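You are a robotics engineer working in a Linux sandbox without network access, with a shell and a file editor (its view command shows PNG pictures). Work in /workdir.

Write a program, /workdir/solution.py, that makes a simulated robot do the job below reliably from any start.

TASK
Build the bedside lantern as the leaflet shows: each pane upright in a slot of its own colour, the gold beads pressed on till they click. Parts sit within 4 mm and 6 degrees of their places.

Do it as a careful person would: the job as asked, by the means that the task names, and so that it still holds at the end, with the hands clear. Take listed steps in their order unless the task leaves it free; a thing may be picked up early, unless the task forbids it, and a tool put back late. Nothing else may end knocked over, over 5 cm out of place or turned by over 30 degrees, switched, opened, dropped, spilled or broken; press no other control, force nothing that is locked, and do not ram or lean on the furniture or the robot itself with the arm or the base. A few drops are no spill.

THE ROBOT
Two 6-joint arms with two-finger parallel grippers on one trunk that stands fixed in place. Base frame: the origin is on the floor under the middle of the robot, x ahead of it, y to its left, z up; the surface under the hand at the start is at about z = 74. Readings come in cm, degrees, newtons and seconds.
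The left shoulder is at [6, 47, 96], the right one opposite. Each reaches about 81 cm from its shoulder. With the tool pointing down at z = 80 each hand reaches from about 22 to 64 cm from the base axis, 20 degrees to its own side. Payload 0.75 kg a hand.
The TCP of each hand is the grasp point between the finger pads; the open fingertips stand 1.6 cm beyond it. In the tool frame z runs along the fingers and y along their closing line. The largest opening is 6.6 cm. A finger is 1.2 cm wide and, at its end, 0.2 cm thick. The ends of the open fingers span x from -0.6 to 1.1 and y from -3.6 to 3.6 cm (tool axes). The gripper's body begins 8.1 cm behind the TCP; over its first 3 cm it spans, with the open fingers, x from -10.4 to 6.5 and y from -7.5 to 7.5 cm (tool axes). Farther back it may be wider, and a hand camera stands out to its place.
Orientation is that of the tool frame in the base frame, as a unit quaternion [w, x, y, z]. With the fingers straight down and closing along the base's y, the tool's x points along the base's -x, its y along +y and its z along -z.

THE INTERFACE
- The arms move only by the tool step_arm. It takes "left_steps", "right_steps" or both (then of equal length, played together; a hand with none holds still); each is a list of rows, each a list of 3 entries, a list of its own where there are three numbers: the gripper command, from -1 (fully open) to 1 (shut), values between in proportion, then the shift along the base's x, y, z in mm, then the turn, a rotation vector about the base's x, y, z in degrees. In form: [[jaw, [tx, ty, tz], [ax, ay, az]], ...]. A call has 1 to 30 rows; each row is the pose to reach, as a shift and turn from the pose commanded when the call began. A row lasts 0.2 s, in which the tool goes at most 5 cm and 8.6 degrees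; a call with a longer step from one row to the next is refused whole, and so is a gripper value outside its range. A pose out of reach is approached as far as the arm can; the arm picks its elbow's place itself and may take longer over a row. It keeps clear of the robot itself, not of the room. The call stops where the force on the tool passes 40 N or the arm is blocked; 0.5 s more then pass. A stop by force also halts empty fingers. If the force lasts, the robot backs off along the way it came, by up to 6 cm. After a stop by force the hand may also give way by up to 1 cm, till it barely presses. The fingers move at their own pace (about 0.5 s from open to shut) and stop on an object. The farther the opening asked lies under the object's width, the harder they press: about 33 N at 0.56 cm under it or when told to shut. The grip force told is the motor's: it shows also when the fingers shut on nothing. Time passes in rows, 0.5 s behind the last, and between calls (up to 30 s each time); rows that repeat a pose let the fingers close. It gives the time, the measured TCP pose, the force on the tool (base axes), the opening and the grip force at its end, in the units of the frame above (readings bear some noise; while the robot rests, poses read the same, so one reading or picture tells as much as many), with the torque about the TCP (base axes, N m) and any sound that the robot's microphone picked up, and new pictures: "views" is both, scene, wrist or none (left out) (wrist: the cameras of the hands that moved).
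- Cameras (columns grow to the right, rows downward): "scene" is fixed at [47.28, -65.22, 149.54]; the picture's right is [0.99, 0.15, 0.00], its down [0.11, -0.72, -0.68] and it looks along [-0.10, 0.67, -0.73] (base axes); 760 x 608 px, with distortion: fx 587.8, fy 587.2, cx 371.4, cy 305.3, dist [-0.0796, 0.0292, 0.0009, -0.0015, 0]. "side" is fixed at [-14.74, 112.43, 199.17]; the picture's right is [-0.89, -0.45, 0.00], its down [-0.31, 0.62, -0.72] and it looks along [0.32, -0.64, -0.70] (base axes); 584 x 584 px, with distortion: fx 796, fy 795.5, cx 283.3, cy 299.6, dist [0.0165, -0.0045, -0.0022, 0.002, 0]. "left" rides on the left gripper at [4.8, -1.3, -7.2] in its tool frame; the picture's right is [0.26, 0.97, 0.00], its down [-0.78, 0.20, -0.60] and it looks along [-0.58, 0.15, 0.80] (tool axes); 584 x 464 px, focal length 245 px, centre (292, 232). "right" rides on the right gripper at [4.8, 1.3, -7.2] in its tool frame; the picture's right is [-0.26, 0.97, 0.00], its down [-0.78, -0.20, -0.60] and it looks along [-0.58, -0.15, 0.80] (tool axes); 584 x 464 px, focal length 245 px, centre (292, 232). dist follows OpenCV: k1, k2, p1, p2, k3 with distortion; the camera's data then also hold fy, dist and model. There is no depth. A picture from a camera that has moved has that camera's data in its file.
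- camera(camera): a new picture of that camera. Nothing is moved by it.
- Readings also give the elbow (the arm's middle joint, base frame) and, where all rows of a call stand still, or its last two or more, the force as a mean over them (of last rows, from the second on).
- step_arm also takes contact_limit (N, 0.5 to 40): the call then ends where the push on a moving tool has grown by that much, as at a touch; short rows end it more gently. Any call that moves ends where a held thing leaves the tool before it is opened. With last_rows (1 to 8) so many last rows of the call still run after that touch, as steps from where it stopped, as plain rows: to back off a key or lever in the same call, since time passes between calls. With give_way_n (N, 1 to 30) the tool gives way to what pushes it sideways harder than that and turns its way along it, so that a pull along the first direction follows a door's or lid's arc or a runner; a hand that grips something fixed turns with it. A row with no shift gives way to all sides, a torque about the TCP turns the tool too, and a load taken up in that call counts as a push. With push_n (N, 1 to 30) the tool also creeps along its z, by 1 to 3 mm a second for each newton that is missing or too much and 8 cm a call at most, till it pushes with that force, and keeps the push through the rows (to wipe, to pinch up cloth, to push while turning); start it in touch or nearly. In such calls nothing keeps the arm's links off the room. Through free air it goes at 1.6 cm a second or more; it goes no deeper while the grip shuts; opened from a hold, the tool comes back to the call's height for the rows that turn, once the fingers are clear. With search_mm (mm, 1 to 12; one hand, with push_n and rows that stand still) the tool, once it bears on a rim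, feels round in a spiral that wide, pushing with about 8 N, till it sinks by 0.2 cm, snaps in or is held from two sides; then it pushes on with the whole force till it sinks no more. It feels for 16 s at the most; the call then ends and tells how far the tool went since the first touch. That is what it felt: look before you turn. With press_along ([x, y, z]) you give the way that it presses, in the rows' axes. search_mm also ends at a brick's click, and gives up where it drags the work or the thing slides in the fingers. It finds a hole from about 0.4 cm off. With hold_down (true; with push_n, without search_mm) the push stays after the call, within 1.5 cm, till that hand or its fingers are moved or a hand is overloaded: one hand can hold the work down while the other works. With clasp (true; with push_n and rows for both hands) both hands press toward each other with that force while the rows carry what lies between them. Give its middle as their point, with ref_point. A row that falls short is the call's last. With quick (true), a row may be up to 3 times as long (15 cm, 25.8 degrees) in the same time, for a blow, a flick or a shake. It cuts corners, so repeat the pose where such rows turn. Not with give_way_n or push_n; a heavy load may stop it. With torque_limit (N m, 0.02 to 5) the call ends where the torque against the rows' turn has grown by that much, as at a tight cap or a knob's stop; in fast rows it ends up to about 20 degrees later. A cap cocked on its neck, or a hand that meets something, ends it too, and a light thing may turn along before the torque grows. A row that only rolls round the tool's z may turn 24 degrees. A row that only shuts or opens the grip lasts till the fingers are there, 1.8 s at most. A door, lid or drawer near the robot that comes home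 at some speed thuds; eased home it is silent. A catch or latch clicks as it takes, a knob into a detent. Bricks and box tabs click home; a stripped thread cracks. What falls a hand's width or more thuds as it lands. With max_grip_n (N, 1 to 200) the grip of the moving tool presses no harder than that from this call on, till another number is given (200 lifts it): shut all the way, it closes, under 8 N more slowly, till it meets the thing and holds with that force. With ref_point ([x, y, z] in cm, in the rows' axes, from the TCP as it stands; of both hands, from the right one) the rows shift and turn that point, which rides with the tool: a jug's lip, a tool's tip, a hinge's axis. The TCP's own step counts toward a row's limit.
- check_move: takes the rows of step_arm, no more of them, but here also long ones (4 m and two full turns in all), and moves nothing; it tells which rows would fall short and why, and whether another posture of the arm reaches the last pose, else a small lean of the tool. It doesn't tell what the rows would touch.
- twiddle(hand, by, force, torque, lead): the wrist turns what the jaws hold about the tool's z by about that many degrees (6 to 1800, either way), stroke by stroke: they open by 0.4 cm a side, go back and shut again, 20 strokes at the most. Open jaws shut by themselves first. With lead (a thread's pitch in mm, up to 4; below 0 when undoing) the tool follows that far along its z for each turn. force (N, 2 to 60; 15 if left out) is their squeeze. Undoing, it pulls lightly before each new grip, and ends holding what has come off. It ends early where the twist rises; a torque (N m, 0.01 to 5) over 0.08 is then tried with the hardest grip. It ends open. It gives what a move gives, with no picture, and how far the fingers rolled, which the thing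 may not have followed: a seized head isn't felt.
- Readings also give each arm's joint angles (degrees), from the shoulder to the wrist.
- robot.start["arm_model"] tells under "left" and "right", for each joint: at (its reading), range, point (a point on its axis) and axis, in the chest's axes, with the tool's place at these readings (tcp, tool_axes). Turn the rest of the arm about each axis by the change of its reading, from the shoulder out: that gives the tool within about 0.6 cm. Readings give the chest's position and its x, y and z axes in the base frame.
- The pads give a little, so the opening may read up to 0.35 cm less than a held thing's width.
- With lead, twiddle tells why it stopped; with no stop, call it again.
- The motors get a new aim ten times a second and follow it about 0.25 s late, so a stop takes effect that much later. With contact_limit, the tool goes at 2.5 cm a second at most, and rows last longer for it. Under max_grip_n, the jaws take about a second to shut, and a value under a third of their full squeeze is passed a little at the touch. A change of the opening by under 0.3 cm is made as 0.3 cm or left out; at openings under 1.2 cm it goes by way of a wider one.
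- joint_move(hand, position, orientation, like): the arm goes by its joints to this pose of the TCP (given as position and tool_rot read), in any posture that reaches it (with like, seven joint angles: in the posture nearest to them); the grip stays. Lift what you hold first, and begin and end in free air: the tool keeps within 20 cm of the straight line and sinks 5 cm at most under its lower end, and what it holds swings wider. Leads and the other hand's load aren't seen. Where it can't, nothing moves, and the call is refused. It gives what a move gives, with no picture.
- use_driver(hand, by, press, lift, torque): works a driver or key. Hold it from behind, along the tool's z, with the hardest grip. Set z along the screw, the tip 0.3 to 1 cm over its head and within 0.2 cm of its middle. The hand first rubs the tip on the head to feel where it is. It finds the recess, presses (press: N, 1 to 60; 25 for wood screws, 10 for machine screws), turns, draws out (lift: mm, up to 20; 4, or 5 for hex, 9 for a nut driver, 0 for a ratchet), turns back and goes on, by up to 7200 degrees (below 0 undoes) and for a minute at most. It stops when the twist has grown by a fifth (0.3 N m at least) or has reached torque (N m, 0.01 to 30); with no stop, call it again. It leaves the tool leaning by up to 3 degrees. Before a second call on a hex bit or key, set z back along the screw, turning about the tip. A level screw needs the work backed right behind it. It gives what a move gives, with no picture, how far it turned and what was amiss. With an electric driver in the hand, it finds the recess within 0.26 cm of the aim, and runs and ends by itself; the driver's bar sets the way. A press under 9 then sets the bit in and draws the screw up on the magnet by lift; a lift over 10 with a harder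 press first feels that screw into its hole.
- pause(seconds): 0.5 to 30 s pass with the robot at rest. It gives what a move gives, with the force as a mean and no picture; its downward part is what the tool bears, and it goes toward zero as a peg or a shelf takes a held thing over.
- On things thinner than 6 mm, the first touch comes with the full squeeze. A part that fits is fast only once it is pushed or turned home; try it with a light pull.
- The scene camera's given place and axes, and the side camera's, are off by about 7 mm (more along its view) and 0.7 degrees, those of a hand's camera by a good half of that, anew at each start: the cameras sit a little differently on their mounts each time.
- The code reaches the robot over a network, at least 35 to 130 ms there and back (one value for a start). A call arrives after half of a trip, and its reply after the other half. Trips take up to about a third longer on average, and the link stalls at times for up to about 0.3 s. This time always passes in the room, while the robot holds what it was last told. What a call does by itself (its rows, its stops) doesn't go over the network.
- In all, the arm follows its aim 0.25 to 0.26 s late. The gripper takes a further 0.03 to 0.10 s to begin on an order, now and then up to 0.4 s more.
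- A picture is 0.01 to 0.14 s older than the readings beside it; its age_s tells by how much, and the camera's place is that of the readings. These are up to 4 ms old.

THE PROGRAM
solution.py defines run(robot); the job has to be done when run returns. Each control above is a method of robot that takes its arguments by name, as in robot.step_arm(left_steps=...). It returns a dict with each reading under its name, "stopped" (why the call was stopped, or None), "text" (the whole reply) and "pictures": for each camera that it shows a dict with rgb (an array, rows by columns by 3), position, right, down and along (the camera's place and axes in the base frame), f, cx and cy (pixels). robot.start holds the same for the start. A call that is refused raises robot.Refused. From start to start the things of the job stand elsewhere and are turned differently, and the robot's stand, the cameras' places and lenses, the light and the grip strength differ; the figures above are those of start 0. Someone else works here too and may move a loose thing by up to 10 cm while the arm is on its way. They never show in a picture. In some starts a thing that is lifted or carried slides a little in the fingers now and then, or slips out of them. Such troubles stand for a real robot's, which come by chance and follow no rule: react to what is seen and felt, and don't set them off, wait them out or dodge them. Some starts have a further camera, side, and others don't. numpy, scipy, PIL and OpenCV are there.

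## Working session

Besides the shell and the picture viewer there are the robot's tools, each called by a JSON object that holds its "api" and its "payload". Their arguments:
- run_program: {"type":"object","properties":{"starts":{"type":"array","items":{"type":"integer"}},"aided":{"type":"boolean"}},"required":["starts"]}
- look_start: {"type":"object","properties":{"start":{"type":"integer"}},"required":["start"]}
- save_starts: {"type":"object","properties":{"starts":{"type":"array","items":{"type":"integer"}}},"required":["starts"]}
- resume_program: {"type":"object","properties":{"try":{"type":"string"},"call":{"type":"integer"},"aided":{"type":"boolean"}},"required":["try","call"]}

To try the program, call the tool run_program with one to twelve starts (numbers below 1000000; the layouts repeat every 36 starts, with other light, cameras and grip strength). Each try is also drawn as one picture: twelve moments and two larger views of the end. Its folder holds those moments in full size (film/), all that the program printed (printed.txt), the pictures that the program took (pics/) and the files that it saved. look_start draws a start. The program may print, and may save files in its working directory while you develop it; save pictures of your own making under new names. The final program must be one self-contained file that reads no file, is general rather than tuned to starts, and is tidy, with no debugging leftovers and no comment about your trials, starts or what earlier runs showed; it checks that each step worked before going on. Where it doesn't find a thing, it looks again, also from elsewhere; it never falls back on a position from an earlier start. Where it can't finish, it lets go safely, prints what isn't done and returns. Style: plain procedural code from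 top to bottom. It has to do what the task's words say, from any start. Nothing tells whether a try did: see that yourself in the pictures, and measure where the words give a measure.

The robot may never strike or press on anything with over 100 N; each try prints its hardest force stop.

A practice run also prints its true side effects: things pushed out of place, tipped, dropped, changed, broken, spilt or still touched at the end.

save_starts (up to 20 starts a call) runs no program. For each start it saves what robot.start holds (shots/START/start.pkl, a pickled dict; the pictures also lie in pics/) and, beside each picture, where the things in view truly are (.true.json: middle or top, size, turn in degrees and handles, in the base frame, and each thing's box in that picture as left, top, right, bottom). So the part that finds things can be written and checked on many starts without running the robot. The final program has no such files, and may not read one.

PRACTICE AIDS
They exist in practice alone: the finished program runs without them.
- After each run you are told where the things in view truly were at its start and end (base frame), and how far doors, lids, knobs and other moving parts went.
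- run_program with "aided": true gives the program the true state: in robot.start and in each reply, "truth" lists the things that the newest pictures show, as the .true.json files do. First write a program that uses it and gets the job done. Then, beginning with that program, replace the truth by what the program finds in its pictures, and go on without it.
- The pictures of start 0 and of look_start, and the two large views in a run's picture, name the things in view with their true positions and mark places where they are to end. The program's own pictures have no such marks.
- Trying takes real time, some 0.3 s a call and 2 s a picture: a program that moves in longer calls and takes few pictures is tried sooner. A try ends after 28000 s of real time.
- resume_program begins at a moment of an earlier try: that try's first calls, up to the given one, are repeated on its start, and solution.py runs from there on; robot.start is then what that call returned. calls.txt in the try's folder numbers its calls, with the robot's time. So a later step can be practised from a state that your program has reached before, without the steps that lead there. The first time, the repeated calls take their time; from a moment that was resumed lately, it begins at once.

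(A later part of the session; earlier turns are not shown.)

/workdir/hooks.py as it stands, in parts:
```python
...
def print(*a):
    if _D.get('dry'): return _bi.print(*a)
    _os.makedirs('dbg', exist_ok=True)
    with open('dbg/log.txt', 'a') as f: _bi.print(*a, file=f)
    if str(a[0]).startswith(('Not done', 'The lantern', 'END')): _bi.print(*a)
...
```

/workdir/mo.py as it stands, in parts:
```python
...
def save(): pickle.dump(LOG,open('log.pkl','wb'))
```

{"api": "run_program", "payload": {"starts": [101,102,103,104,105,106,108,109,110,115,116,143]}}

```text
start 101: the program ran to its end; ended at 1343 s after 930 calls; force stops 0; side effects: none; picture: runs/059_start101/film.png
truly, at the start (base frame, cm): lantern plinth middle [46.5, 3.0, 76.5], turned -90.0 degrees; electric candle middle [53.2, -12.4, 78.0], turned 72.0 degrees; lantern post middle [33.5, -12.0, 81.7], turned -90.0 degrees; lantern post middle [33.5, -16.4, 81.7], turned -90.0 degrees; lantern post middle [33.5, -20.8, 81.7], turned -90.0 degrees; lantern post middle [33.5, -25.2, 81.7], turned -90.0 degrees; lantern post middle [33.5, -29.6, 81.7], turned -90.0 degrees; lantern post middle [33.5, -34.0, 81.7], turned -90.0 degrees; green pane middle [36.8, 39.0, 80.4], turned -90.0 degrees; blue pane middle [36.8, 30.0, 80.4], turned -90.0 degrees; orange pane middle [36.8, 21.0, 80.4], turned -90.0 degrees; green pane middle [51.8, 30.0, 80.4], turned -90.0 degrees; blue pane middle [51.8, 21.0, 80.4], turned -90.0 degrees; orange pane middle [51.8, 39.0, 80.4], turned -90.0 degrees; lantern roof middle [48.5, -26.5, 77.4], turned -90.0 degrees; gold bead middle [28.4, 2.6, 75.4], turned 106.0 degrees
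truly, at the end (base frame, cm): lantern plinth middle [46.5, 3.0, 76.5], turned -90.0 degrees; electric candle middle [46.6, 3.1, 80.0], turned 72.0 degrees; lantern post middle [53.3, 6.9, 83.7], turned -77.0 degrees; lantern post middle [53.3, -0.9, 83.7], turned -60.0 degrees; lantern post middle [46.5, 10.8, 83.7], turned -133.0 degrees; lantern post middle [39.7, -0.9, 83.7], turned -151.0 degrees; lantern post middle [39.7, 6.9, 83.7], turned 180.0 degrees; lantern post middle [46.5, -4.8, 83.7], turned -134.0 degrees; green pane middle [43.1, 8.9, 82.4], turned -150.0 degrees; blue pane middle [39.7, 3.0, 82.4], turned -90.0 degrees; orange pane middle [49.9, 8.8, 82.4], turned -30.0 degrees; green pane middle [50.0, -2.8, 82.4], turned -150.0 degrees; blue pane middle [53.3, 3.0, 82.4], turned -90.0 degrees; orange pane middle [43.1, -2.8, 82.4], turned -30.0 degrees; lantern roof middle [46.5, 3.1, 91.2], turned -150.0 degrees; gold bead middle [39.7, -0.9, 90.2], turned 172.0 degrees
The post met the rim; aiming again.
The post met the rim; aiming again.
The post met the rim; aiming again.
The post met the rim; aiming again.
The post met the rim; aiming again.
Trouble: the post does not go in.
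The lantern is built.

start 102: the program ran to its end; ended at 1601 s after 1017 calls; force stops 0; side effects: none; picture: runs/059_start102/film.png
truly, at the start (base frame, cm): lantern plinth middle [56.5, 8.0, 76.5], turned -90.0 degrees; electric candle middle [61.4, -10.7, 78.0], turned -161.0 degrees; lantern post middle [43.5, -7.0, 81.7], turned -90.0 degrees; lantern post middle [43.5, -11.4, 81.7], turned -90.0 degrees; lantern post middle [43.5, -15.8, 81.7], turned -90.0 degrees; lantern post middle [43.5, -20.2, 81.7], turned -90.0 degrees; lantern post middle [43.5, -24.6, 81.7], turned -90.0 degrees; lantern post middle [43.5, -29.0, 81.7], turned -90.0 degrees; green pane middle [46.8, 44.0, 80.4], turned -90.0 degrees; blue pane middle [46.8, 35.0, 80.4], turned -90.0 degrees; orange pane middle [46.8, 26.0, 80.4], turned -90.0 degrees; green pane middle [61.8, 35.0, 80.4], turned -90.0 degrees; blue pane middle [61.8, 26.0, 80.4], turned -90.0 degrees; orange pane middle [61.8, 44.0, 80.4], turned -90.0 degrees; lantern roof middle [62.0, -27.1, 77.4], turned -165.0 degrees; gold bead middle [45.4, 18.7, 75.4], turned -40.0 degrees
truly, at the end (base frame, cm): lantern plinth middle [56.5, 8.0, 76.5], turned -90.0 degrees; electric candle middle [56.5, 8.0, 80.0], turned 169.0 degrees; lantern post middle [56.5, 0.2, 83.7], turned -14.0 degrees; lantern post middle [63.3, 4.1, 83.7], turned -87.0 degrees; lantern post middle [63.2, 11.9, 83.7], turned -46.0 degrees; lantern post middle [49.8, 4.1, 83.7], turned 1.0 degrees; lantern post middle [56.5, 15.8, 83.7], turned -60.0 degrees; lantern post middle [49.8, 11.9, 83.7], turned 18.0 degrees; green pane middle [59.9, 2.1, 82.4], turned 30.0 degrees; blue pane middle [49.8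, 8.0, 82.4], turned -90.0 degrees; orange pane middle [59.8, 13.9, 82.4], turned -30.0 degrees; green pane middle [53.1, 13.8, 82.4], turned 30.0 degrees; blue pane middle [63.2, 8.1, 82.4], turned -90.0 degrees; orange pane middle [53.1, 2.1, 82.4], turned -30.0 degrees; lantern roof middle [56.6, 8.0, 91.3], turned -90.0 degrees; gold bead middle [56.5, 15.8, 90.2], turned -127.0 degrees
The green pane met the rim; aiming again.
The lantern is built.

start 103: the program ran to its end; ended at 1363 s after 894 calls; force stops 0; side effects: none; picture: runs/059_start103/film.png
truly, at the start (base frame, cm): lantern plinth middle [46.5, 8.0, 76.5], turned -90.0 degrees; electric candle middle [48.4, -5.7, 78.0], turned 76.0 degrees; lantern post middle [33.5, -7.0, 81.7], turned -90.0 degrees; lantern post middle [33.5, -11.4, 81.7], turned -90.0 degrees; lantern post middle [33.5, -15.8, 81.7], turned -90.0 degrees; lantern post middle [33.5, -20.2, 81.7], turned -90.0 degrees; lantern post middle [33.5, -24.6, 81.7], turned -90.0 degrees; lantern post middle [33.5, -29.0, 81.7], turned -90.0 degrees; green pane middle [36.8, 44.0, 80.4], turned -90.0 degrees; blue pane middle [36.8, 35.0, 80.4], turned -90.0 degrees; orange pane middle [36.8, 26.0, 80.4], turned -90.0 degrees; green pane middle [51.8, 35.0, 80.4], turned -90.0 degrees; blue pane middle [51.8, 26.0, 80.4], turned -90.0 degrees; orange pane middle [51.8, 44.0, 80.4], turned -90.0 degrees; lantern roof middle [46.3, -24.3, 77.4], turned 104.0 degrees; gold bead middle [40.4, -6.3, 75.4], turned 73.0 degrees
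truly, at the end (base frame, cm): lantern plinth middle [46.5, 8.0, 76.5], turned -90.0 degrees; electric candle middle [46.6, 7.9, 80.0], turned 106.0 degrees; lantern post middle [39.8, 11.9, 83.7], turned -90.0 degrees; lantern post middle [46.5, 0.2, 83.7], turned -76.0 degrees; lantern post middle [53.3, 4.1, 83.7], turned -60.0 degrees; lantern post middle [46.5, 15.8, 83.7], turned 15.0 degrees; lantern post middle [39.7, 4.1, 83.7], turned 1.0 degrees; lantern post middle [53.3, 11.9, 83.7], turned 13.0 degrees; green pane middle [43.1, 13.8, 82.4], turned 30.0 degrees; blue pane middle [39.7, 8.1, 82.4], turned -90.0 degrees; orange pane middle [49.9, 13.8, 82.4], turned -29.0 degrees; green pane middle [49.9, 2.2, 82.4], turned -150.0 degrees; blue pane middle [53.2, 8.0, 82.4], turned -90.0 degrees; orange pane middle [43.1, 2.2, 82.4], turned 149.0 degrees; lantern roof middle [46.5, 8.0, 91.2], turned 30.0 degrees; gold bead middle [53.3, 11.9, 90.2], turned 98.0 degrees
Trouble: the post is not where it was.
The lantern is built.

start 104: the program ran to its end; ended at 1700 s after 1065 calls; force stops 0; side effects: none; picture: runs/059_start104/film.png
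truly, at the start (base frame, cm): lantern plinth middle [55.1, 3.8, 76.5], turned -91.0 degrees; electric candle middle [66.0, -10.6, 78.0], turned 10.0 degrees; lantern post middle [41.9, -11.0, 81.7], turned -91.0 degrees; lantern post middle [41.9, -15.4, 81.7], turned -91.0 degrees; lantern post middle [41.8, -19.8, 81.7], turned -91.0 degrees; lantern post middle [41.8, -24.2, 81.7], turned -91.0 degrees; lantern post middle [41.7, -28.6, 81.7], turned -91.0 degrees; lantern post middle [41.7, -33.0, 81.7], turned -91.0 degrees; green pane middle [45.7, 39.9, 80.4], turned -91.0 degrees; blue pane middle [45.6, 30.9, 80.4], turned -91.0 degrees; orange pane middle [45.5, 21.9, 80.4], turned -91.0 degrees; green pane middle [60.6, 30.8, 80.4], turned -91.0 degrees; blue pane middle [60.5, 21.8, 80.4], turned -91.0 degrees; orange pane middle [60.7, 39.8, 80.4], turned -91.0 degrees; lantern roof middle [63.5, -33.1, 77.4], turned -4.0 degrees; gold bead middle [39.1, 23.5, 75.4], turned 90.0 degrees
truly, at the end (base frame, cm): lantern plinth middle [55.1, 3.9, 76.5], turned -91.0 degrees; electric candle middle [55.1, 3.8, 80.0], turned 25.0 degrees; lantern post middle [61.8, -0.1, 83.7], turned 14.0 degrees; lantern post middle [55.0, -4.0, 83.7], turned 15.0 degrees; lantern post middle [61.9, 7.7, 83.7], turned -75.0 degrees; lantern post middle [48.4, 7.8, 83.7], turned 14.0 degrees; lantern post middle [48.3, 0.0, 83.7], turned -150.0 degrees; lantern post middle [55.2, 11.7, 83.7], turned -135.0 degrees; green pane middle [51.7, 9.8, 82.4], turned 29.0 degrees; blue pane middle [61.8, 3.7, 82.4], turned -91.0 degrees; orange pane middle [58.6, 9.7, 82.4], turned -31.0 degrees; green pane middle [58.3, -2.0, 82.4], turned -151.0 degrees; blue pane middle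 [48.4, 3.9, 82.4], turned -91.0 degrees; orange pane middle [51.6, -2.0, 82.4], turned -31.0 degrees; lantern roof middle [55.1, 3.9, 91.2], turned -31.0 degrees; gold bead middle [61.9, 7.7, 90.2], turned 82.0 degrees
The lantern is built.

start 105: the program ran to its end; ended at 1421 s after 942 calls; force stops 0; side effects: none; picture: runs/059_start105/film.png
truly, at the start (base frame, cm): lantern plinth middle [51.5, 3.0, 76.5], turned -90.0 degrees; electric candle middle [54.0, -12.3, 78.0], turned -119.0 degrees; lantern post middle [38.5, -12.0, 81.7], turned -90.0 degrees; lantern post middle [38.5, -16.4, 81.7], turned -90.0 degrees; lantern post middle [38.5, -20.8, 81.7], turned -90.0 degrees; lantern post middle [38.5, -25.2, 81.7], turned -90.0 degrees; lantern post middle [38.5, -29.6, 81.7], turned -90.0 degrees; lantern post middle [38.5, -34.0, 81.7], turned -90.0 degrees; green pane middle [41.8, 39.0, 80.4], turned -90.0 degrees; blue pane middle [41.8, 30.0, 80.4], turned -90.0 degrees; orange pane middle [41.8, 21.0, 80.4], turned -90.0 degrees; green pane middle [56.8, 30.0, 80.4], turned -90.0 degrees; blue pane middle [56.8, 21.0, 80.4], turned -90.0 degrees; orange pane middle [56.8, 39.0, 80.4], turned -90.0 degrees; lantern roof middle [53.1, -28.9, 77.4], turned -36.0 degrees; gold bead middle [36.2, 21.8, 75.4], turned 59.0 degrees
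truly, at the end (base frame, cm): lantern plinth middle [51.5, 3.0, 76.5], turned -90.0 degrees; electric candle middle [51.5, 3.0, 80.0], turned -90.0 degrees; lantern post middle [58.3, -0.9, 83.7], turned 152.0 degrees; lantern post middle [51.5, 10.8, 83.7], turned -47.0 degrees; lantern post middle [44.8, 6.9, 83.7], turned 1.0 degrees; lantern post middle [58.3, 6.9, 83.7], turned -91.0 degrees; lantern post middle [51.5, -4.8, 83.7], turned -1.0 degrees; lantern post middle [44.8, -0.9, 83.7], turned -148.0 degrees; green pane middle [48.1, 8.9, 82.4], turned 30.0 degrees; blue pane middle [44.8, 3.0, 82.4], turned -90.0 degrees; orange pane middle [54.8, 8.9, 82.4], turned -29.0 degrees; green pane middle [54.9, -2.9, 82.4], turned -150.0 degrees; blue pane middle [58.2, 3.0, 82.4], turned -90.0 degrees; orange pane middle [48.1, -2.8, 82.4], turned -29.0 degrees; lantern roof middle [51.5, 3.0, 91.2], turned -90.0 degrees; gold bead middle [44.8, 6.9, 90.2], turned 142.0 degrees
The post met the rim; aiming again.
The lantern is built.

start 106: the program ran to its end; ended at 2122 s after 1319 calls; force stops 0; side effects: none; picture: runs/059_start106/film.png
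truly, at the start (base frame, cm): lantern plinth middle [56.5, 3.0, 76.5], turned -90.0 degrees; electric candle middle [64.5, -11.5, 78.0], turned -90.0 degrees; lantern post middle [43.5, -12.0, 81.7], turned -90.0 degrees; lantern post middle [43.5, -16.4, 81.7], turned -90.0 degrees; lantern post middle [43.5, -20.8, 81.7], turned -90.0 degrees; lantern post middle [43.5, -25.2, 81.7], turned -90.0 degrees; lantern post middle [43.5, -29.6, 81.7], turned -90.0 degrees; lantern post middle [43.5, -34.0, 81.7], turned -90.0 degrees; green pane middle [46.8, 39.0, 80.4], turned -90.0 degrees; blue pane middle [46.8, 30.0, 80.4], turned -90.0 degrees; orange pane middle [46.8, 21.0, 80.4], turned -90.0 degrees; green pane middle [61.8, 30.0, 80.4], turned -90.0 degrees; blue pane middle [61.8, 21.0, 80.4], turned -90.0 degrees; orange pane middle [61.8, 39.0, 80.4], turned -90.0 degrees; lantern roof middle [63.6, -29.5, 77.4], turned -10.0 degrees; gold bead middle [43.3, 7.9, 75.4], turned 45.0 degrees
truly, at the end (base frame, cm): lantern plinth middle [56.5, 3.0, 76.5], turned -90.0 degrees; lantern post middle [63.3, -0.9, 83.7], turned 9.0 degrees; lantern post middle [63.3, 6.9, 83.7], turned -59.0 degrees; lantern post middle [56.6, -4.8, 83.7], turned -14.0 degrees; lantern post middle [56.5, 10.8, 83.7], turned -31.0 degrees; lantern post middle [49.8, -0.9, 83.7], turned -166.0 degrees; lantern post middle [49.8, 6.9, 83.7], turned -148.0 degrees; green pane middle [53.0, 8.8, 82.4], turned 30.0 degrees; blue pane middle [49.8, 3.0, 82.4], turned -90.0 degrees; orange pane middle [53.2, -2.8, 82.4], turned -30.0 degrees; orange pane middle [59.8, 8.9, 82.4], turned -30.0 degrees; lantern roof middle [56.5, 3.1, 91.3], turned 150.0 degrees; gold bead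 middle [63.3, -0.9, 90.2], turned 143.0 degrees; gold bead middle [56.6, -4.8, 90.2], turned -67.0 degrees; gold bead middle [56.5, 10.8, 90.2], turned 172.0 degrees; gold bead middle [49.7, 6.9, 90.2], turned -128.0 degrees
The post met the rim; aiming again.
The post met the rim; aiming again.
The orange pane is no longer in its slot.
The plinth has moved.
Trouble: the bead is not where it was.
The lantern is built.

start 108: the program ran to its end; ended at 1684 s after 1087 calls; force stops 0; side effects: none; picture: runs/059_start108/film.png
truly, at the start (base frame, cm): lantern plinth middle [51.5, 3.0, 76.5], turned -90.0 degrees; electric candle middle [55.8, -11.8, 78.0], turned 30.0 degrees; lantern post middle [38.5, -12.0, 81.7], turned -90.0 degrees; lantern post middle [38.5, -16.4, 81.7], turned -90.0 degrees; lantern post middle [38.5, -20.8, 81.7], turned -90.0 degrees; lantern post middle [38.5, -25.2, 81.7], turned -90.0 degrees; lantern post middle [38.5, -29.6, 81.7], turned -90.0 degrees; lantern post middle [38.5, -34.0, 81.7], turned -90.0 degrees; green pane middle [41.8, 39.0, 80.4], turned -90.0 degrees; blue pane middle [41.8, 30.0, 80.4], turned -90.0 degrees; orange pane middle [41.8, 21.0, 80.4], turned -90.0 degrees; green pane middle [56.8, 30.0, 80.4], turned -90.0 degrees; blue pane middle [56.8, 21.0, 80.4], turned -90.0 degrees; orange pane middle [56.8, 39.0, 80.4], turned -90.0 degrees; lantern roof middle [56.7, -28.8, 77.4], turned -178.0 degrees; gold bead middle [32.6, 23.6, 75.4], turned 2.0 degrees
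truly, at the end (base frame, cm): lantern plinth middle [51.5, 3.0, 76.5], turned -90.0 degrees; electric candle middle [51.4, 3.0, 80.0], turned 45.0 degrees; lantern post middle [58.2, -0.9, 83.7], turned -15.0 degrees; lantern post middle [51.5, 10.8, 83.7], turned -46.0 degrees; lantern post middle [44.7, 6.9, 83.7], turned -14.0 degrees; lantern post middle [51.5, -4.8, 83.7], turned 1.0 degrees; lantern post middle [44.7, -0.9, 83.7], turned 0.0 degrees; lantern post middle [58.2, 6.9, 83.7], turned -59.0 degrees; green pane middle [48.1, 8.8, 82.4], turned 30.0 degrees; blue pane middle [44.7, 3.1, 82.4], turned -90.0 degrees; orange pane middle [54.8, 8.8, 82.4], turned -31.0 degrees; green pane middle [54.8, -2.8, 82.4], turned -150.0 degrees; blue pane middle [58.2, 3.0, 82.4], turned -90.0 degrees; orange pane middle [48.1, -2.8, 82.4], turned -30.0 degrees; lantern roof middle [51.5, 3.0, 91.3], turned -90.0 degrees; gold bead middle [44.7, -0.9, 90.2], turned -157.0 degrees
The green pane met the rim; aiming again.
The lantern is built.

start 109: the program ran to its end; ended at 1612 s after 999 calls; force stops 0; side effects: none; picture: runs/059_start109/film.png
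truly, at the start (base frame, cm): lantern plinth middle [51.0, 3.6, 76.5], turned -91.0 degrees; electric candle middle [54.7, -15.4, 78.0], turned 102.0 degrees; lantern post middle [37.7, -11.1, 81.7], turned -91.0 degrees; lantern post middle [37.6, -15.5, 81.7], turned -91.0 degrees; lantern post middle [37.6, -19.9, 81.7], turned -91.0 degrees; lantern post middle [37.5, -24.3, 81.7], turned -91.0 degrees; lantern post middle [37.4, -28.7, 81.7], turned -91.0 degrees; lantern post middle [37.3, -33.1, 81.7], turned -91.0 degrees; green pane middle [42.0, 39.8, 80.4], turned -91.0 degrees; blue pane middle [41.8, 30.8, 80.4], turned -91.0 degrees; orange pane middle [41.7, 21.8, 80.4], turned -91.0 degrees; green pane middle [56.8, 30.5, 80.4], turned -91.0 degrees; blue pane middle [56.6, 21.5, 80.4], turned -91.0 degrees; orange pane middle [57.0, 39.5, 80.4], turned -91.0 degrees; lantern roof middle [55.6, -29.9, 77.4], turned 94.0 degrees; gold bead middle [47.4, 25.4, 75.4], turned -65.0 degrees
truly, at the end (base frame, cm): lantern plinth middle [51.0, 3.6, 76.5], turned -91.0 degrees; electric candle middle [51.0, 3.7, 80.0], turned 131.0 degrees; lantern post middle [57.7, -0.4, 83.7], turned -14.0 degrees; lantern post middle [51.2, 11.4, 83.7], turned -47.0 degrees; lantern post middle [44.4, 7.6, 83.7], turned -11.0 degrees; lantern post middle [57.8, 7.4, 83.7], turned -89.0 degrees; lantern post middle [50.9, -4.2, 83.7], turned 0.0 degrees; lantern post middle [44.2, -0.2, 83.7], turned -10.0 degrees; green pane middle [47.8, 9.5, 82.4], turned 29.0 degrees; blue pane middle [44.3, 3.7, 82.4], turned -91.0 degrees; orange pane middle [54.5, 9.4, 82.4], turned -31.0 degrees; green pane middle [54.2, -2.3, 82.4], turned -151.0 degrees; blue pane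 middle [57.8, 3.4, 82.4], turned -91.0 degrees; orange pane middle [47.5, -2.2, 82.4], turned -31.0 degrees; lantern roof middle [51.1, 3.6, 91.3], turned -151.0 degrees; gold bead middle [51.2, 11.4, 90.2], turned 97.0 degrees
The lantern is built.

start 110: the program ran to its end; ended at 1449 s after 939 calls; force stops 0; side effects: none; picture: runs/059_start110/film.png
truly, at the start (base frame, cm): lantern plinth middle [56.4, 4.6, 76.5], turned -91.0 degrees; electric candle middle [66.0, -10.8, 78.0], turned -85.0 degrees; lantern post middle [43.1, -10.2, 81.7], turned -91.0 degrees; lantern post middle [43.0, -14.6, 81.7], turned -91.0 degrees; lantern post middle [42.9, -19.0, 81.7], turned -91.0 degrees; lantern post middle [42.8, -23.4, 81.7], turned -91.0 degrees; lantern post middle [42.7, -27.8, 81.7], turned -91.0 degrees; lantern post middle [42.7, -32.2, 81.7], turned -91.0 degrees; green pane middle [47.3, 40.8, 80.4], turned -91.0 degrees; blue pane middle [47.1, 31.8, 80.4], turned -91.0 degrees; orange pane middle [47.0, 22.8, 80.4], turned -91.0 degrees; green pane middle [62.1, 31.5, 80.4], turned -91.0 degrees; blue pane middle [62.0, 22.5, 80.4], turned -91.0 degrees; orange pane middle [62.3, 40.5, 80.4], turned -91.0 degrees; lantern roof middle [59.6, -31.8, 77.4], turned -118.0 degrees; gold bead middle [34.4, 2.9, 74.8], turned -151.0 degrees
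truly, at the end (base frame, cm): lantern plinth middle [56.4, 4.6, 76.5], turned -91.0 degrees; electric candle middle [56.3, 4.6, 80.0], turned -84.0 degrees; lantern post middle [63.0, 0.5, 83.7], turned 14.0 degrees; lantern post middle [63.2, 8.4, 83.7], turned -61.0 degrees; lantern post middle [49.7, 8.6, 83.7], turned 30.0 degrees; lantern post middle [56.2, -3.2, 83.7], turned 13.0 degrees; lantern post middle [49.6, 0.8, 83.7], turned -136.0 degrees; lantern post middle [56.5, 12.4, 83.7], turned -36.0 degrees; green pane middle [53.1, 10.4, 82.4], turned 29.0 degrees; blue pane middle [49.6, 4.7, 82.4], turned -91.0 degrees; orange pane middle [52.8, -1.2, 82.4], turned -31.0 degrees; green pane middle [59.6, -1.4, 82.4], turned -151.0 degrees; blue pane middle [63.1, 4.5, 82.4], turned -91.0 degrees; orange pane middle [59.8, 10.4, 82.4], turned -31.0 degrees; lantern roof middle [56.4, 4.6, 91.2], turned -151.0 degrees; gold bead middle [63.2, 8.4, 90.2], turned -8.0 degrees
The lantern is built.

start 115: the program ran to its end; ended at 1562 s after 1033 calls; force stops 0; side effects: none; picture: runs/059_start115/film.png
truly, at the start (base frame, cm): lantern plinth middle [56.5, -2.0, 76.5], turned -90.0 degrees; electric candle middle [58.9, -16.9, 78.0], turned 177.0 degrees; lantern post middle [43.5, -17.0, 81.7], turned -90.0 degrees; lantern post middle [43.5, -21.4, 81.7], turned -90.0 degrees; lantern post middle [43.5, -25.8, 81.7], turned -90.0 degrees; lantern post middle [43.5, -30.2, 81.7], turned -90.0 degrees; lantern post middle [43.5, -34.6, 81.7], turned -90.0 degrees; lantern post middle [43.5, -39.0, 81.7], turned -90.0 degrees; green pane middle [46.8, 34.0, 80.4], turned -90.0 degrees; blue pane middle [46.8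, 25.0, 80.4], turned -90.0 degrees; orange pane middle [46.8, 16.0, 80.4], turned -90.0 degrees; green pane middle [61.8, 25.0, 80.4], turned -90.0 degrees; blue pane middle [61.8, 16.0, 80.4], turned -90.0 degrees; orange pane middle [61.8, 34.0, 80.4], turned -90.0 degrees; lantern roof middle [58.8, -34.8, 77.4], turned -113.0 degrees; gold bead middle [37.3, 15.4, 75.4], turned 17.0 degrees
truly, at the end (base frame, cm): lantern plinth middle [56.4, -2.1, 76.5], turned -89.0 degrees; lantern post middle [63.2, 1.9, 83.7], turned -73.0 degrees; lantern post middle [63.3, -5.9, 83.7], turned -16.0 degrees; lantern post middle [49.6, 1.8, 83.7], turned 1.0 degrees; lantern post middle [56.5, -9.9, 83.7], turned 0.0 degrees; lantern post middle [49.7, -6.0, 83.7], turned 13.0 degrees; lantern post middle [56.3, 5.8, 83.7], turned 179.0 degrees; green pane middle [53.0, 3.8, 82.4], turned 31.0 degrees; blue pane middle [63.2, -1.9, 82.4], turned 91.0 degrees; orange pane middle [59.7, 3.9, 82.4], turned -29.0 degrees; blue pane middle [49.7, -2.1, 82.4], turned -89.0 degrees; orange pane middle [53.1, -8.0, 82.4], turned -29.0 degrees; lantern roof middle [56.5, -2.0, 91.3], turned -29.0 degrees; gold bead middle [56.3, 5.8, 90.2], turned 71.0 degrees; gold bead middle [63.2, 1.9, 90.2], turned 83.0 degrees; gold bead middle [49.6, 1.8, 90.2], turned 173.0 degrees
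Trouble: the straight way is out of reach.
The post met the rim; aiming again.
The post met the rim; aiming again.
The post met the rim; aiming again.
Trouble: the bead is not where it was.
The bead met the rim; aiming again.
The lantern is built.

start 116: the program ran to its end; ended at 2380 s after 1414 calls; force stops 0; side effects: none; picture: runs/059_start116/film.png
truly, at the start (base frame, cm): lantern plinth middle [44.0, 9.2, 76.5], turned -9.0 degrees; electric candle middle [53.4, -5.3, 78.0], turned 80.0 degrees; lantern post middle [33.4, -5.2, 81.7], turned -91.0 degrees; lantern post middle [33.3, -9.6, 81.7], turned -91.0 degrees; lantern post middle [33.2, -14.0, 81.7], turned -91.0 degrees; lantern post middle [33.2, -18.4, 81.7], turned -91.0 degrees; lantern post middle [33.1, -22.8, 81.7], turned -91.0 degrees; lantern post middle [33.1, -27.2, 81.7], turned -91.0 degrees; green pane middle [37.4, 45.7, 80.4], turned -91.0 degrees; blue pane middle [37.2, 36.7, 80.4], turned -91.0 degrees; orange pane middle [37.1, 27.7, 80.4], turned -91.0 degrees; green pane middle [52.2, 36.5, 80.4], turned -91.0 degrees; blue pane middle [52.1, 27.5, 80.4], turned -91.0 degrees; orange pane middle [52.4, 45.5, 80.4], turned -91.0 degrees; lantern roof middle [53.8, -25.2, 77.4], turned -14.0 degrees; gold bead middle [42.5, -3.3, 75.4], turned 5.0 degrees
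truly, at the end (base frame, cm): lantern plinth middle [44.0, 9.2, 76.5], turned -9.0 degrees; electric candle middle [44.0, 9.3, 80.0], turned 11.0 degrees; lantern post middle [46.8, 1.9, 83.7], turned -84.0 degrees; lantern post middle [41.2, 16.5, 83.7], turned -86.0 degrees; lantern post middle [36.3, 10.5, 83.7], turned -145.0 degrees; lantern post middle [51.7, 8.0, 83.7], turned -100.0 degrees; lantern post middle [39.1, 3.2, 83.7], turned -23.0 degrees; lantern post middle [48.9, 15.3, 83.7], turned -43.0 degrees; green pane middle [37.6, 6.8, 82.4], turned -69.0 degrees; blue pane middle [45.0, 15.9, 82.4], turned -9.0 degrees; orange pane middle [38.8, 13.5, 82.4], turned -128.0 degrees; green pane middle [50.3, 11.7, 82.4], turned -69.0 degrees; blue pane middle [42.9, 2.6, 82.4], turned -9.0 degrees; orange pane middle [49.2, 5.0, 82.4], turned -129.0 degrees; lantern roof middle [44.0, 9.2, 91.3], turned 111.0 degrees; gold bead middle [48.9, 15.2, 90.2], turned 89.0 degrees
The post met the rim; aiming again.
The post met the rim; aiming again.
The lantern is built.

start 143: the program ran to its end; ended at 1890 s after 1261 calls; force stops 0; side effects: none; picture: runs/059_start143/film.png
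truly, at the start (base frame, cm): lantern plinth middle [61.5, -7.0, 76.5], turned -90.0 degrees; electric candle middle [72.8, -26.7, 78.0], turned -22.0 degrees; lantern post middle [48.5, -22.0, 81.7], turned -90.0 degrees; lantern post middle [48.5, -26.4, 81.7], turned -90.0 degrees; lantern post middle [48.5, -30.8, 81.7], turned -90.0 degrees; lantern post middle [48.5, -35.2, 81.7], turned -90.0 degrees; lantern post middle [48.5, -39.6, 81.7], turned -90.0 degrees; lantern post middle [48.5, -44.0, 81.7], turned -90.0 degrees; green pane middle [51.8, 29.0, 80.4], turned -90.0 degrees; blue pane middle [51.8, 20.0, 80.4], turned -90.0 degrees; orange pane middle [51.8, 11.0, 80.4], turned -90.0 degrees; green pane middle [66.8, 20.0, 80.4], turned -90.0 degrees; blue pane middle [66.8, 11.0, 80.4], turned -90.0 degrees; orange pane middle [66.8, 29.0, 80.4], turned -90.0 degrees; lantern roof middle [63.2, -45.7, 77.4], turned 58.0 degrees; gold bead middle [49.6, 7.7, 75.4], turned 10.0 degrees
truly, at the end (base frame, cm): lantern plinth middle [60.3, -8.5, 76.5], turned -81.0 degrees; electric candle middle [60.3, -8.5, 80.0], turned -13.0 degrees; lantern post middle [66.4, -3.7, 83.7], turned 23.0 degrees; lantern post middle [67.6, -11.4, 83.7], turned 8.0 degrees; lantern post middle [59.1, -0.8, 83.7], turned 39.0 degrees; lantern post middle [61.5, -16.2, 83.7], turned 12.0 degrees; lantern post middle [53.0, -5.6, 83.7], turned -38.0 degrees; lantern post middle [54.2, -13.4, 83.7], turned -84.0 degrees; green pane middle [56.1, -3.1, 82.4], turned -141.0 degrees; blue pane middle [67.0, -7.6, 82.4], turned 98.0 degrees; orange pane middle [62.7, -2.2, 82.4], turned -21.0 degrees; green pane middle [64.4, -13.8, 82.4], turned -142.0 degrees;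 blue pane middle [53.6, -9.6, 82.4], turned -81.0 degrees; orange pane middle [57.7, -14.7, 82.4], turned 159.0 degrees; lantern roof middle [60.3, -8.5, 91.2], turned 159.0 degrees; gold bead middle [53.0, -5.6, 90.2], turned 91.0 degrees
Trouble: stopped in row 6 (left hand): the held thing left the tool; the commanded pose is now the measured one.
Trouble: the part or its place has shifted.
Trouble: the part or its place has shifted.
The bead met the rim; aiming again.
The bead met the rim; aiming again.
The lantern is built.
```

```bash
cd /workdir && ls runs | tail -15 && ls runs/059_start106 runs/059_start106/film && wc solution.py && for s in 106 115 143; do echo "== $s"; cat runs/059_start$s/printed.txt; done
```

```text
057_start97
057_start99
058_start92
059_start101
059_start102
059_start103
059_start104
059_start105
059_start106
059_start108
059_start109
059_start110
059_start115
059_start116
059_start143
runs/059_start106:
calls.txt
film
film.png
pics
printed.txt
solution.py

runs/059_start106/film:
00_0s.png
01_146s.png
02_315s.png
03_618s.png
04_953s.png
05_1246s.png
06_1414s.png
07_1570s.png
08_1760s.png
09_1902s.png
10_2017s.png
11_2122s.png
  2209  13794 111289 solution.py
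== 106
The post met the rim; aiming again.
The post met the rim; aiming again.
The orange pane is no longer in its slot.
The plinth has moved.
Trouble: the bead is not where it was.
The lantern is built.
== 115
Trouble: the straight way is out of reach.
The post met the rim; aiming again.
The post met the rim; aiming again.
The post met the rim; aiming again.
Trouble: the bead is not where it was.
The bead met the rim; aiming again.
The lantern is built.
== 143
Trouble: stopped in row 6 (left hand): the held thing left the tool; the commanded pose is now the measured one.
Trouble: the part or its place has shifted.
Trouble: the part or its place has shifted.
The bead met the rim; aiming again.
The bead met the rim; aiming again.
The lantern is built.
```

View /workdir/runs/059_start106/film.png

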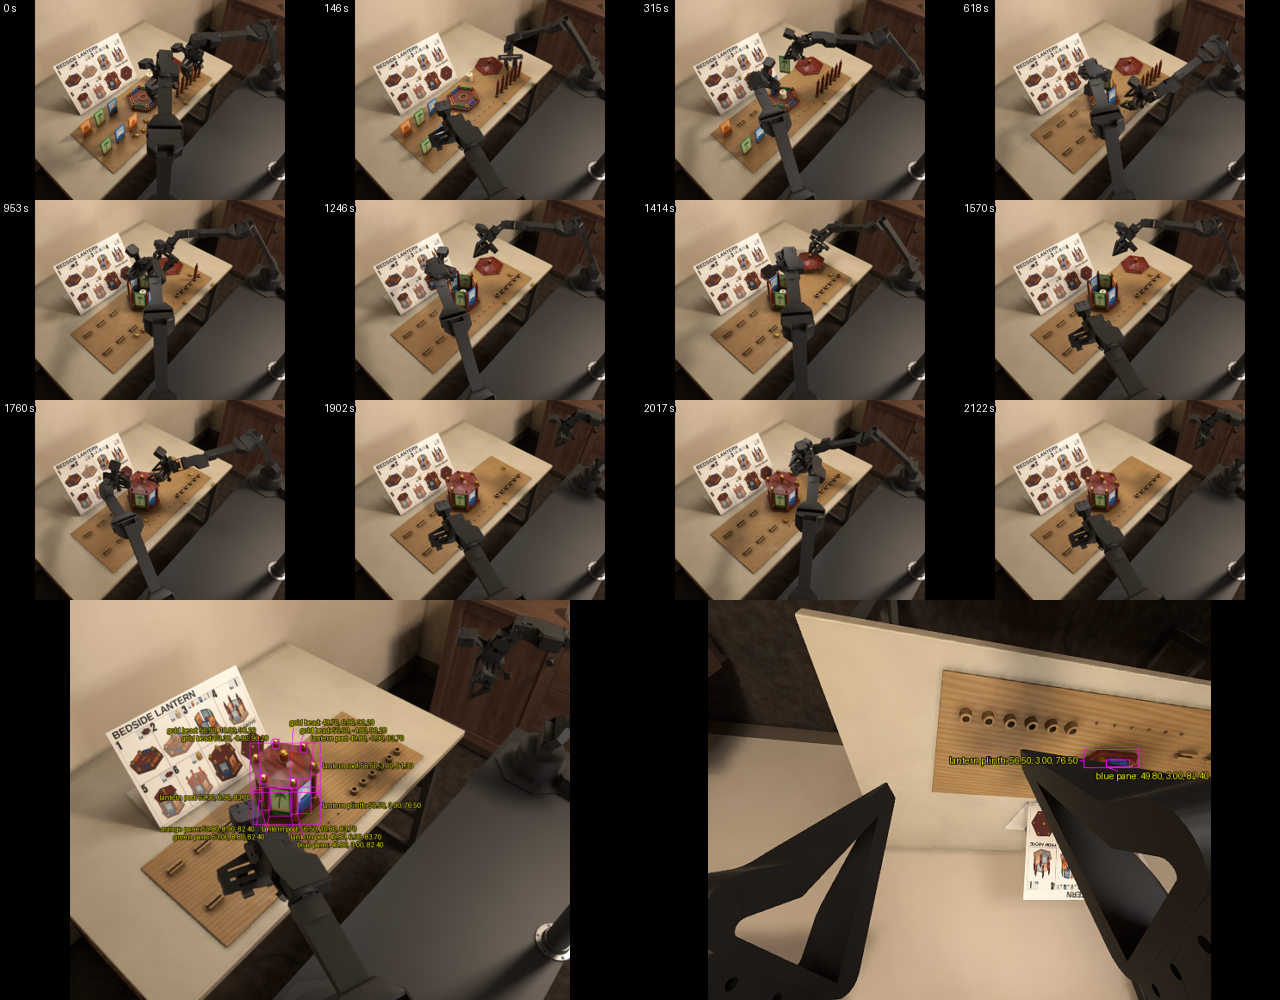

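```bash
cd /workdir && for s in 101 102 103 104 105 106 108 109 110 115 116 143; do echo "== $s: $(ls runs/059_start$s/pics | wc -l)"; ls runs/059_start$s/pics | grep png | tail -8 | tr '\n' ' '; echo; cmp solution.py runs/059_start$s/solution.py; done; tail -15 runs/059_start106/calls.txt | cut -c1-200
```

```text
== 101: 596
953_right.png 956_right.png 957_left.png 960_right.png 961_left.png 974_right.png 975_left.png 976_scene.png 
== 102: 642
970_right.png 971_left.png 974_right.png 975_left.png 990_right.png 991_left.png 992_scene.png 998_left.png 
== 103: 568
915_right.png 920_right.png 921_left.png 925_right.png 926_left.png 939_right.png 940_left.png 941_scene.png 
== 104: 684
967_right.png 981_left.png 982_right.png 983_scene.png 987_left.png 989_left.png 992_left.png 998_left.png 
== 105: 606
963_left.png 966_left.png 967_right.png 970_left.png 971_right.png 986_left.png 987_right.png 988_scene.png 
== 106: 880
980_right.png 982_right.png 984_right.png 986_right.png 990_right.png 992_scene.png 996_right.png 998_right.png 
== 108: 680
971_right.png 976_right.png 977_left.png 980_right.png 981_left.png 994_right.png 995_left.png 996_scene.png 
== 109: 652
970_right.png 972_right.png 974_right.png 977_right.png 982_right.png 983_left.png 986_right.png 987_left.png 
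== 110: 596
953_right.png 959_right.png 960_left.png 963_right.png 964_left.png 981_right.png 982_left.png 983_scene.png 
== 115: 666
966_left.png 969_left.png 975_left.png 976_right.png 982_left.png 983_right.png 998_left.png 999_right.png 
== 116: 938
978_right.png 984_right.png 985_scene.png 987_left.png 989_right.png 990_right.png 993_right.png 999_right.png 
== 143: 828
974_left.png 975_left.png 978_left.png 986_left.png 987_scene.png 994_right.png 996_right.png 998_right.png 
1305 2095.4 s step_arm
1306 2096.7 s step_arm
1307 2098.1 s step_arm
1308 2099.4 s step_arm
1309 2100.8 s step_arm
1310 2106.0 s step_arm
1311 2107.1 s step_arm
1312 2108.7 s step_arm
1313 2108.8 s camera
1314 2108.9 s camera
1315 2109.1 s camera
1316 2113.8 s step_arm
1317 2114.5 s joint_move
1318 2120.9 s step_arm
1319 2121.7 s joint_move
```

```bash
cd /workdir && grep -n "^def " solution.py | wc -l && sed -n '/^def run/,$p' solution.py && ls src
```

```text
191
def run(robot):
    world = new_world(robot)
    if attempt(world, find_board):
        attempt(world, survey)
        build(world)
    left_over = [kind for step in STEPS for kind, place in step
                 if not is_done(world, kind, place) or is_flawed(world, occupant(world, place))]
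    print("Not done: " + ", ".join(left_over) + "." if left_over else "The lantern is built.")
a_base.py
b_solid.py
c_edges.py
d_kit.py
e_arm.py
f_model.py
g_look.py
h_plan.py
i_move.py
j_skills.py
k_job.py
```

```bash
cd /workdir && cat > endmont.py <<'EOF'
import sys,glob,os,json,numpy as np,cv2
from PIL import Image,ImageDraw
run=sys.argv[1]; starts=sys.argv[2:]
rows=[]
for s in starts:
    d=f'runs/{run}_start{s}'
    fs=sorted(glob.glob(d+'/pics/*.png'),key=lambda f:int(os.path.basename(f).split('_')[0]))
    print(s,[os.path.basename(f) for f in fs[-5:]], Image.open(sorted(glob.glob(d+'/film/*.png'))[-1]).size)
    ims=[]
    for cam in ('left','right','scene'):
        f=[x for x in fs if x.endswith(cam+'.png')][-1]
        im=Image.open(f).convert('RGB')
        if cam!='scene': im=im.rotate(180)
        im=im.resize((584,464))
        ImageDraw.Draw(im).text((5,5),s+' '+os.path.basename(f),fill=(0,255,0))
        ims.append(np.array(im))
    rows.append(np.hstack(ims))
Image.fromarray(np.vstack(rows)).save('v/a.png')
EOF
python3 endmont.py 059 106 115 143
```

```text
106 ['1346_left.png', '1347_right.png', '1364_left.png', '1365_right.png', '1366_scene.png'] (640, 400)
115 ['1061_right.png', '1062_left.png', '1076_right.png', '1077_left.png', '1078_scene.png'] (640, 400)
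143 ['1288_right.png', '1289_left.png', '1304_right.png', '1305_left.png', '1306_scene.png'] (640, 400)
```

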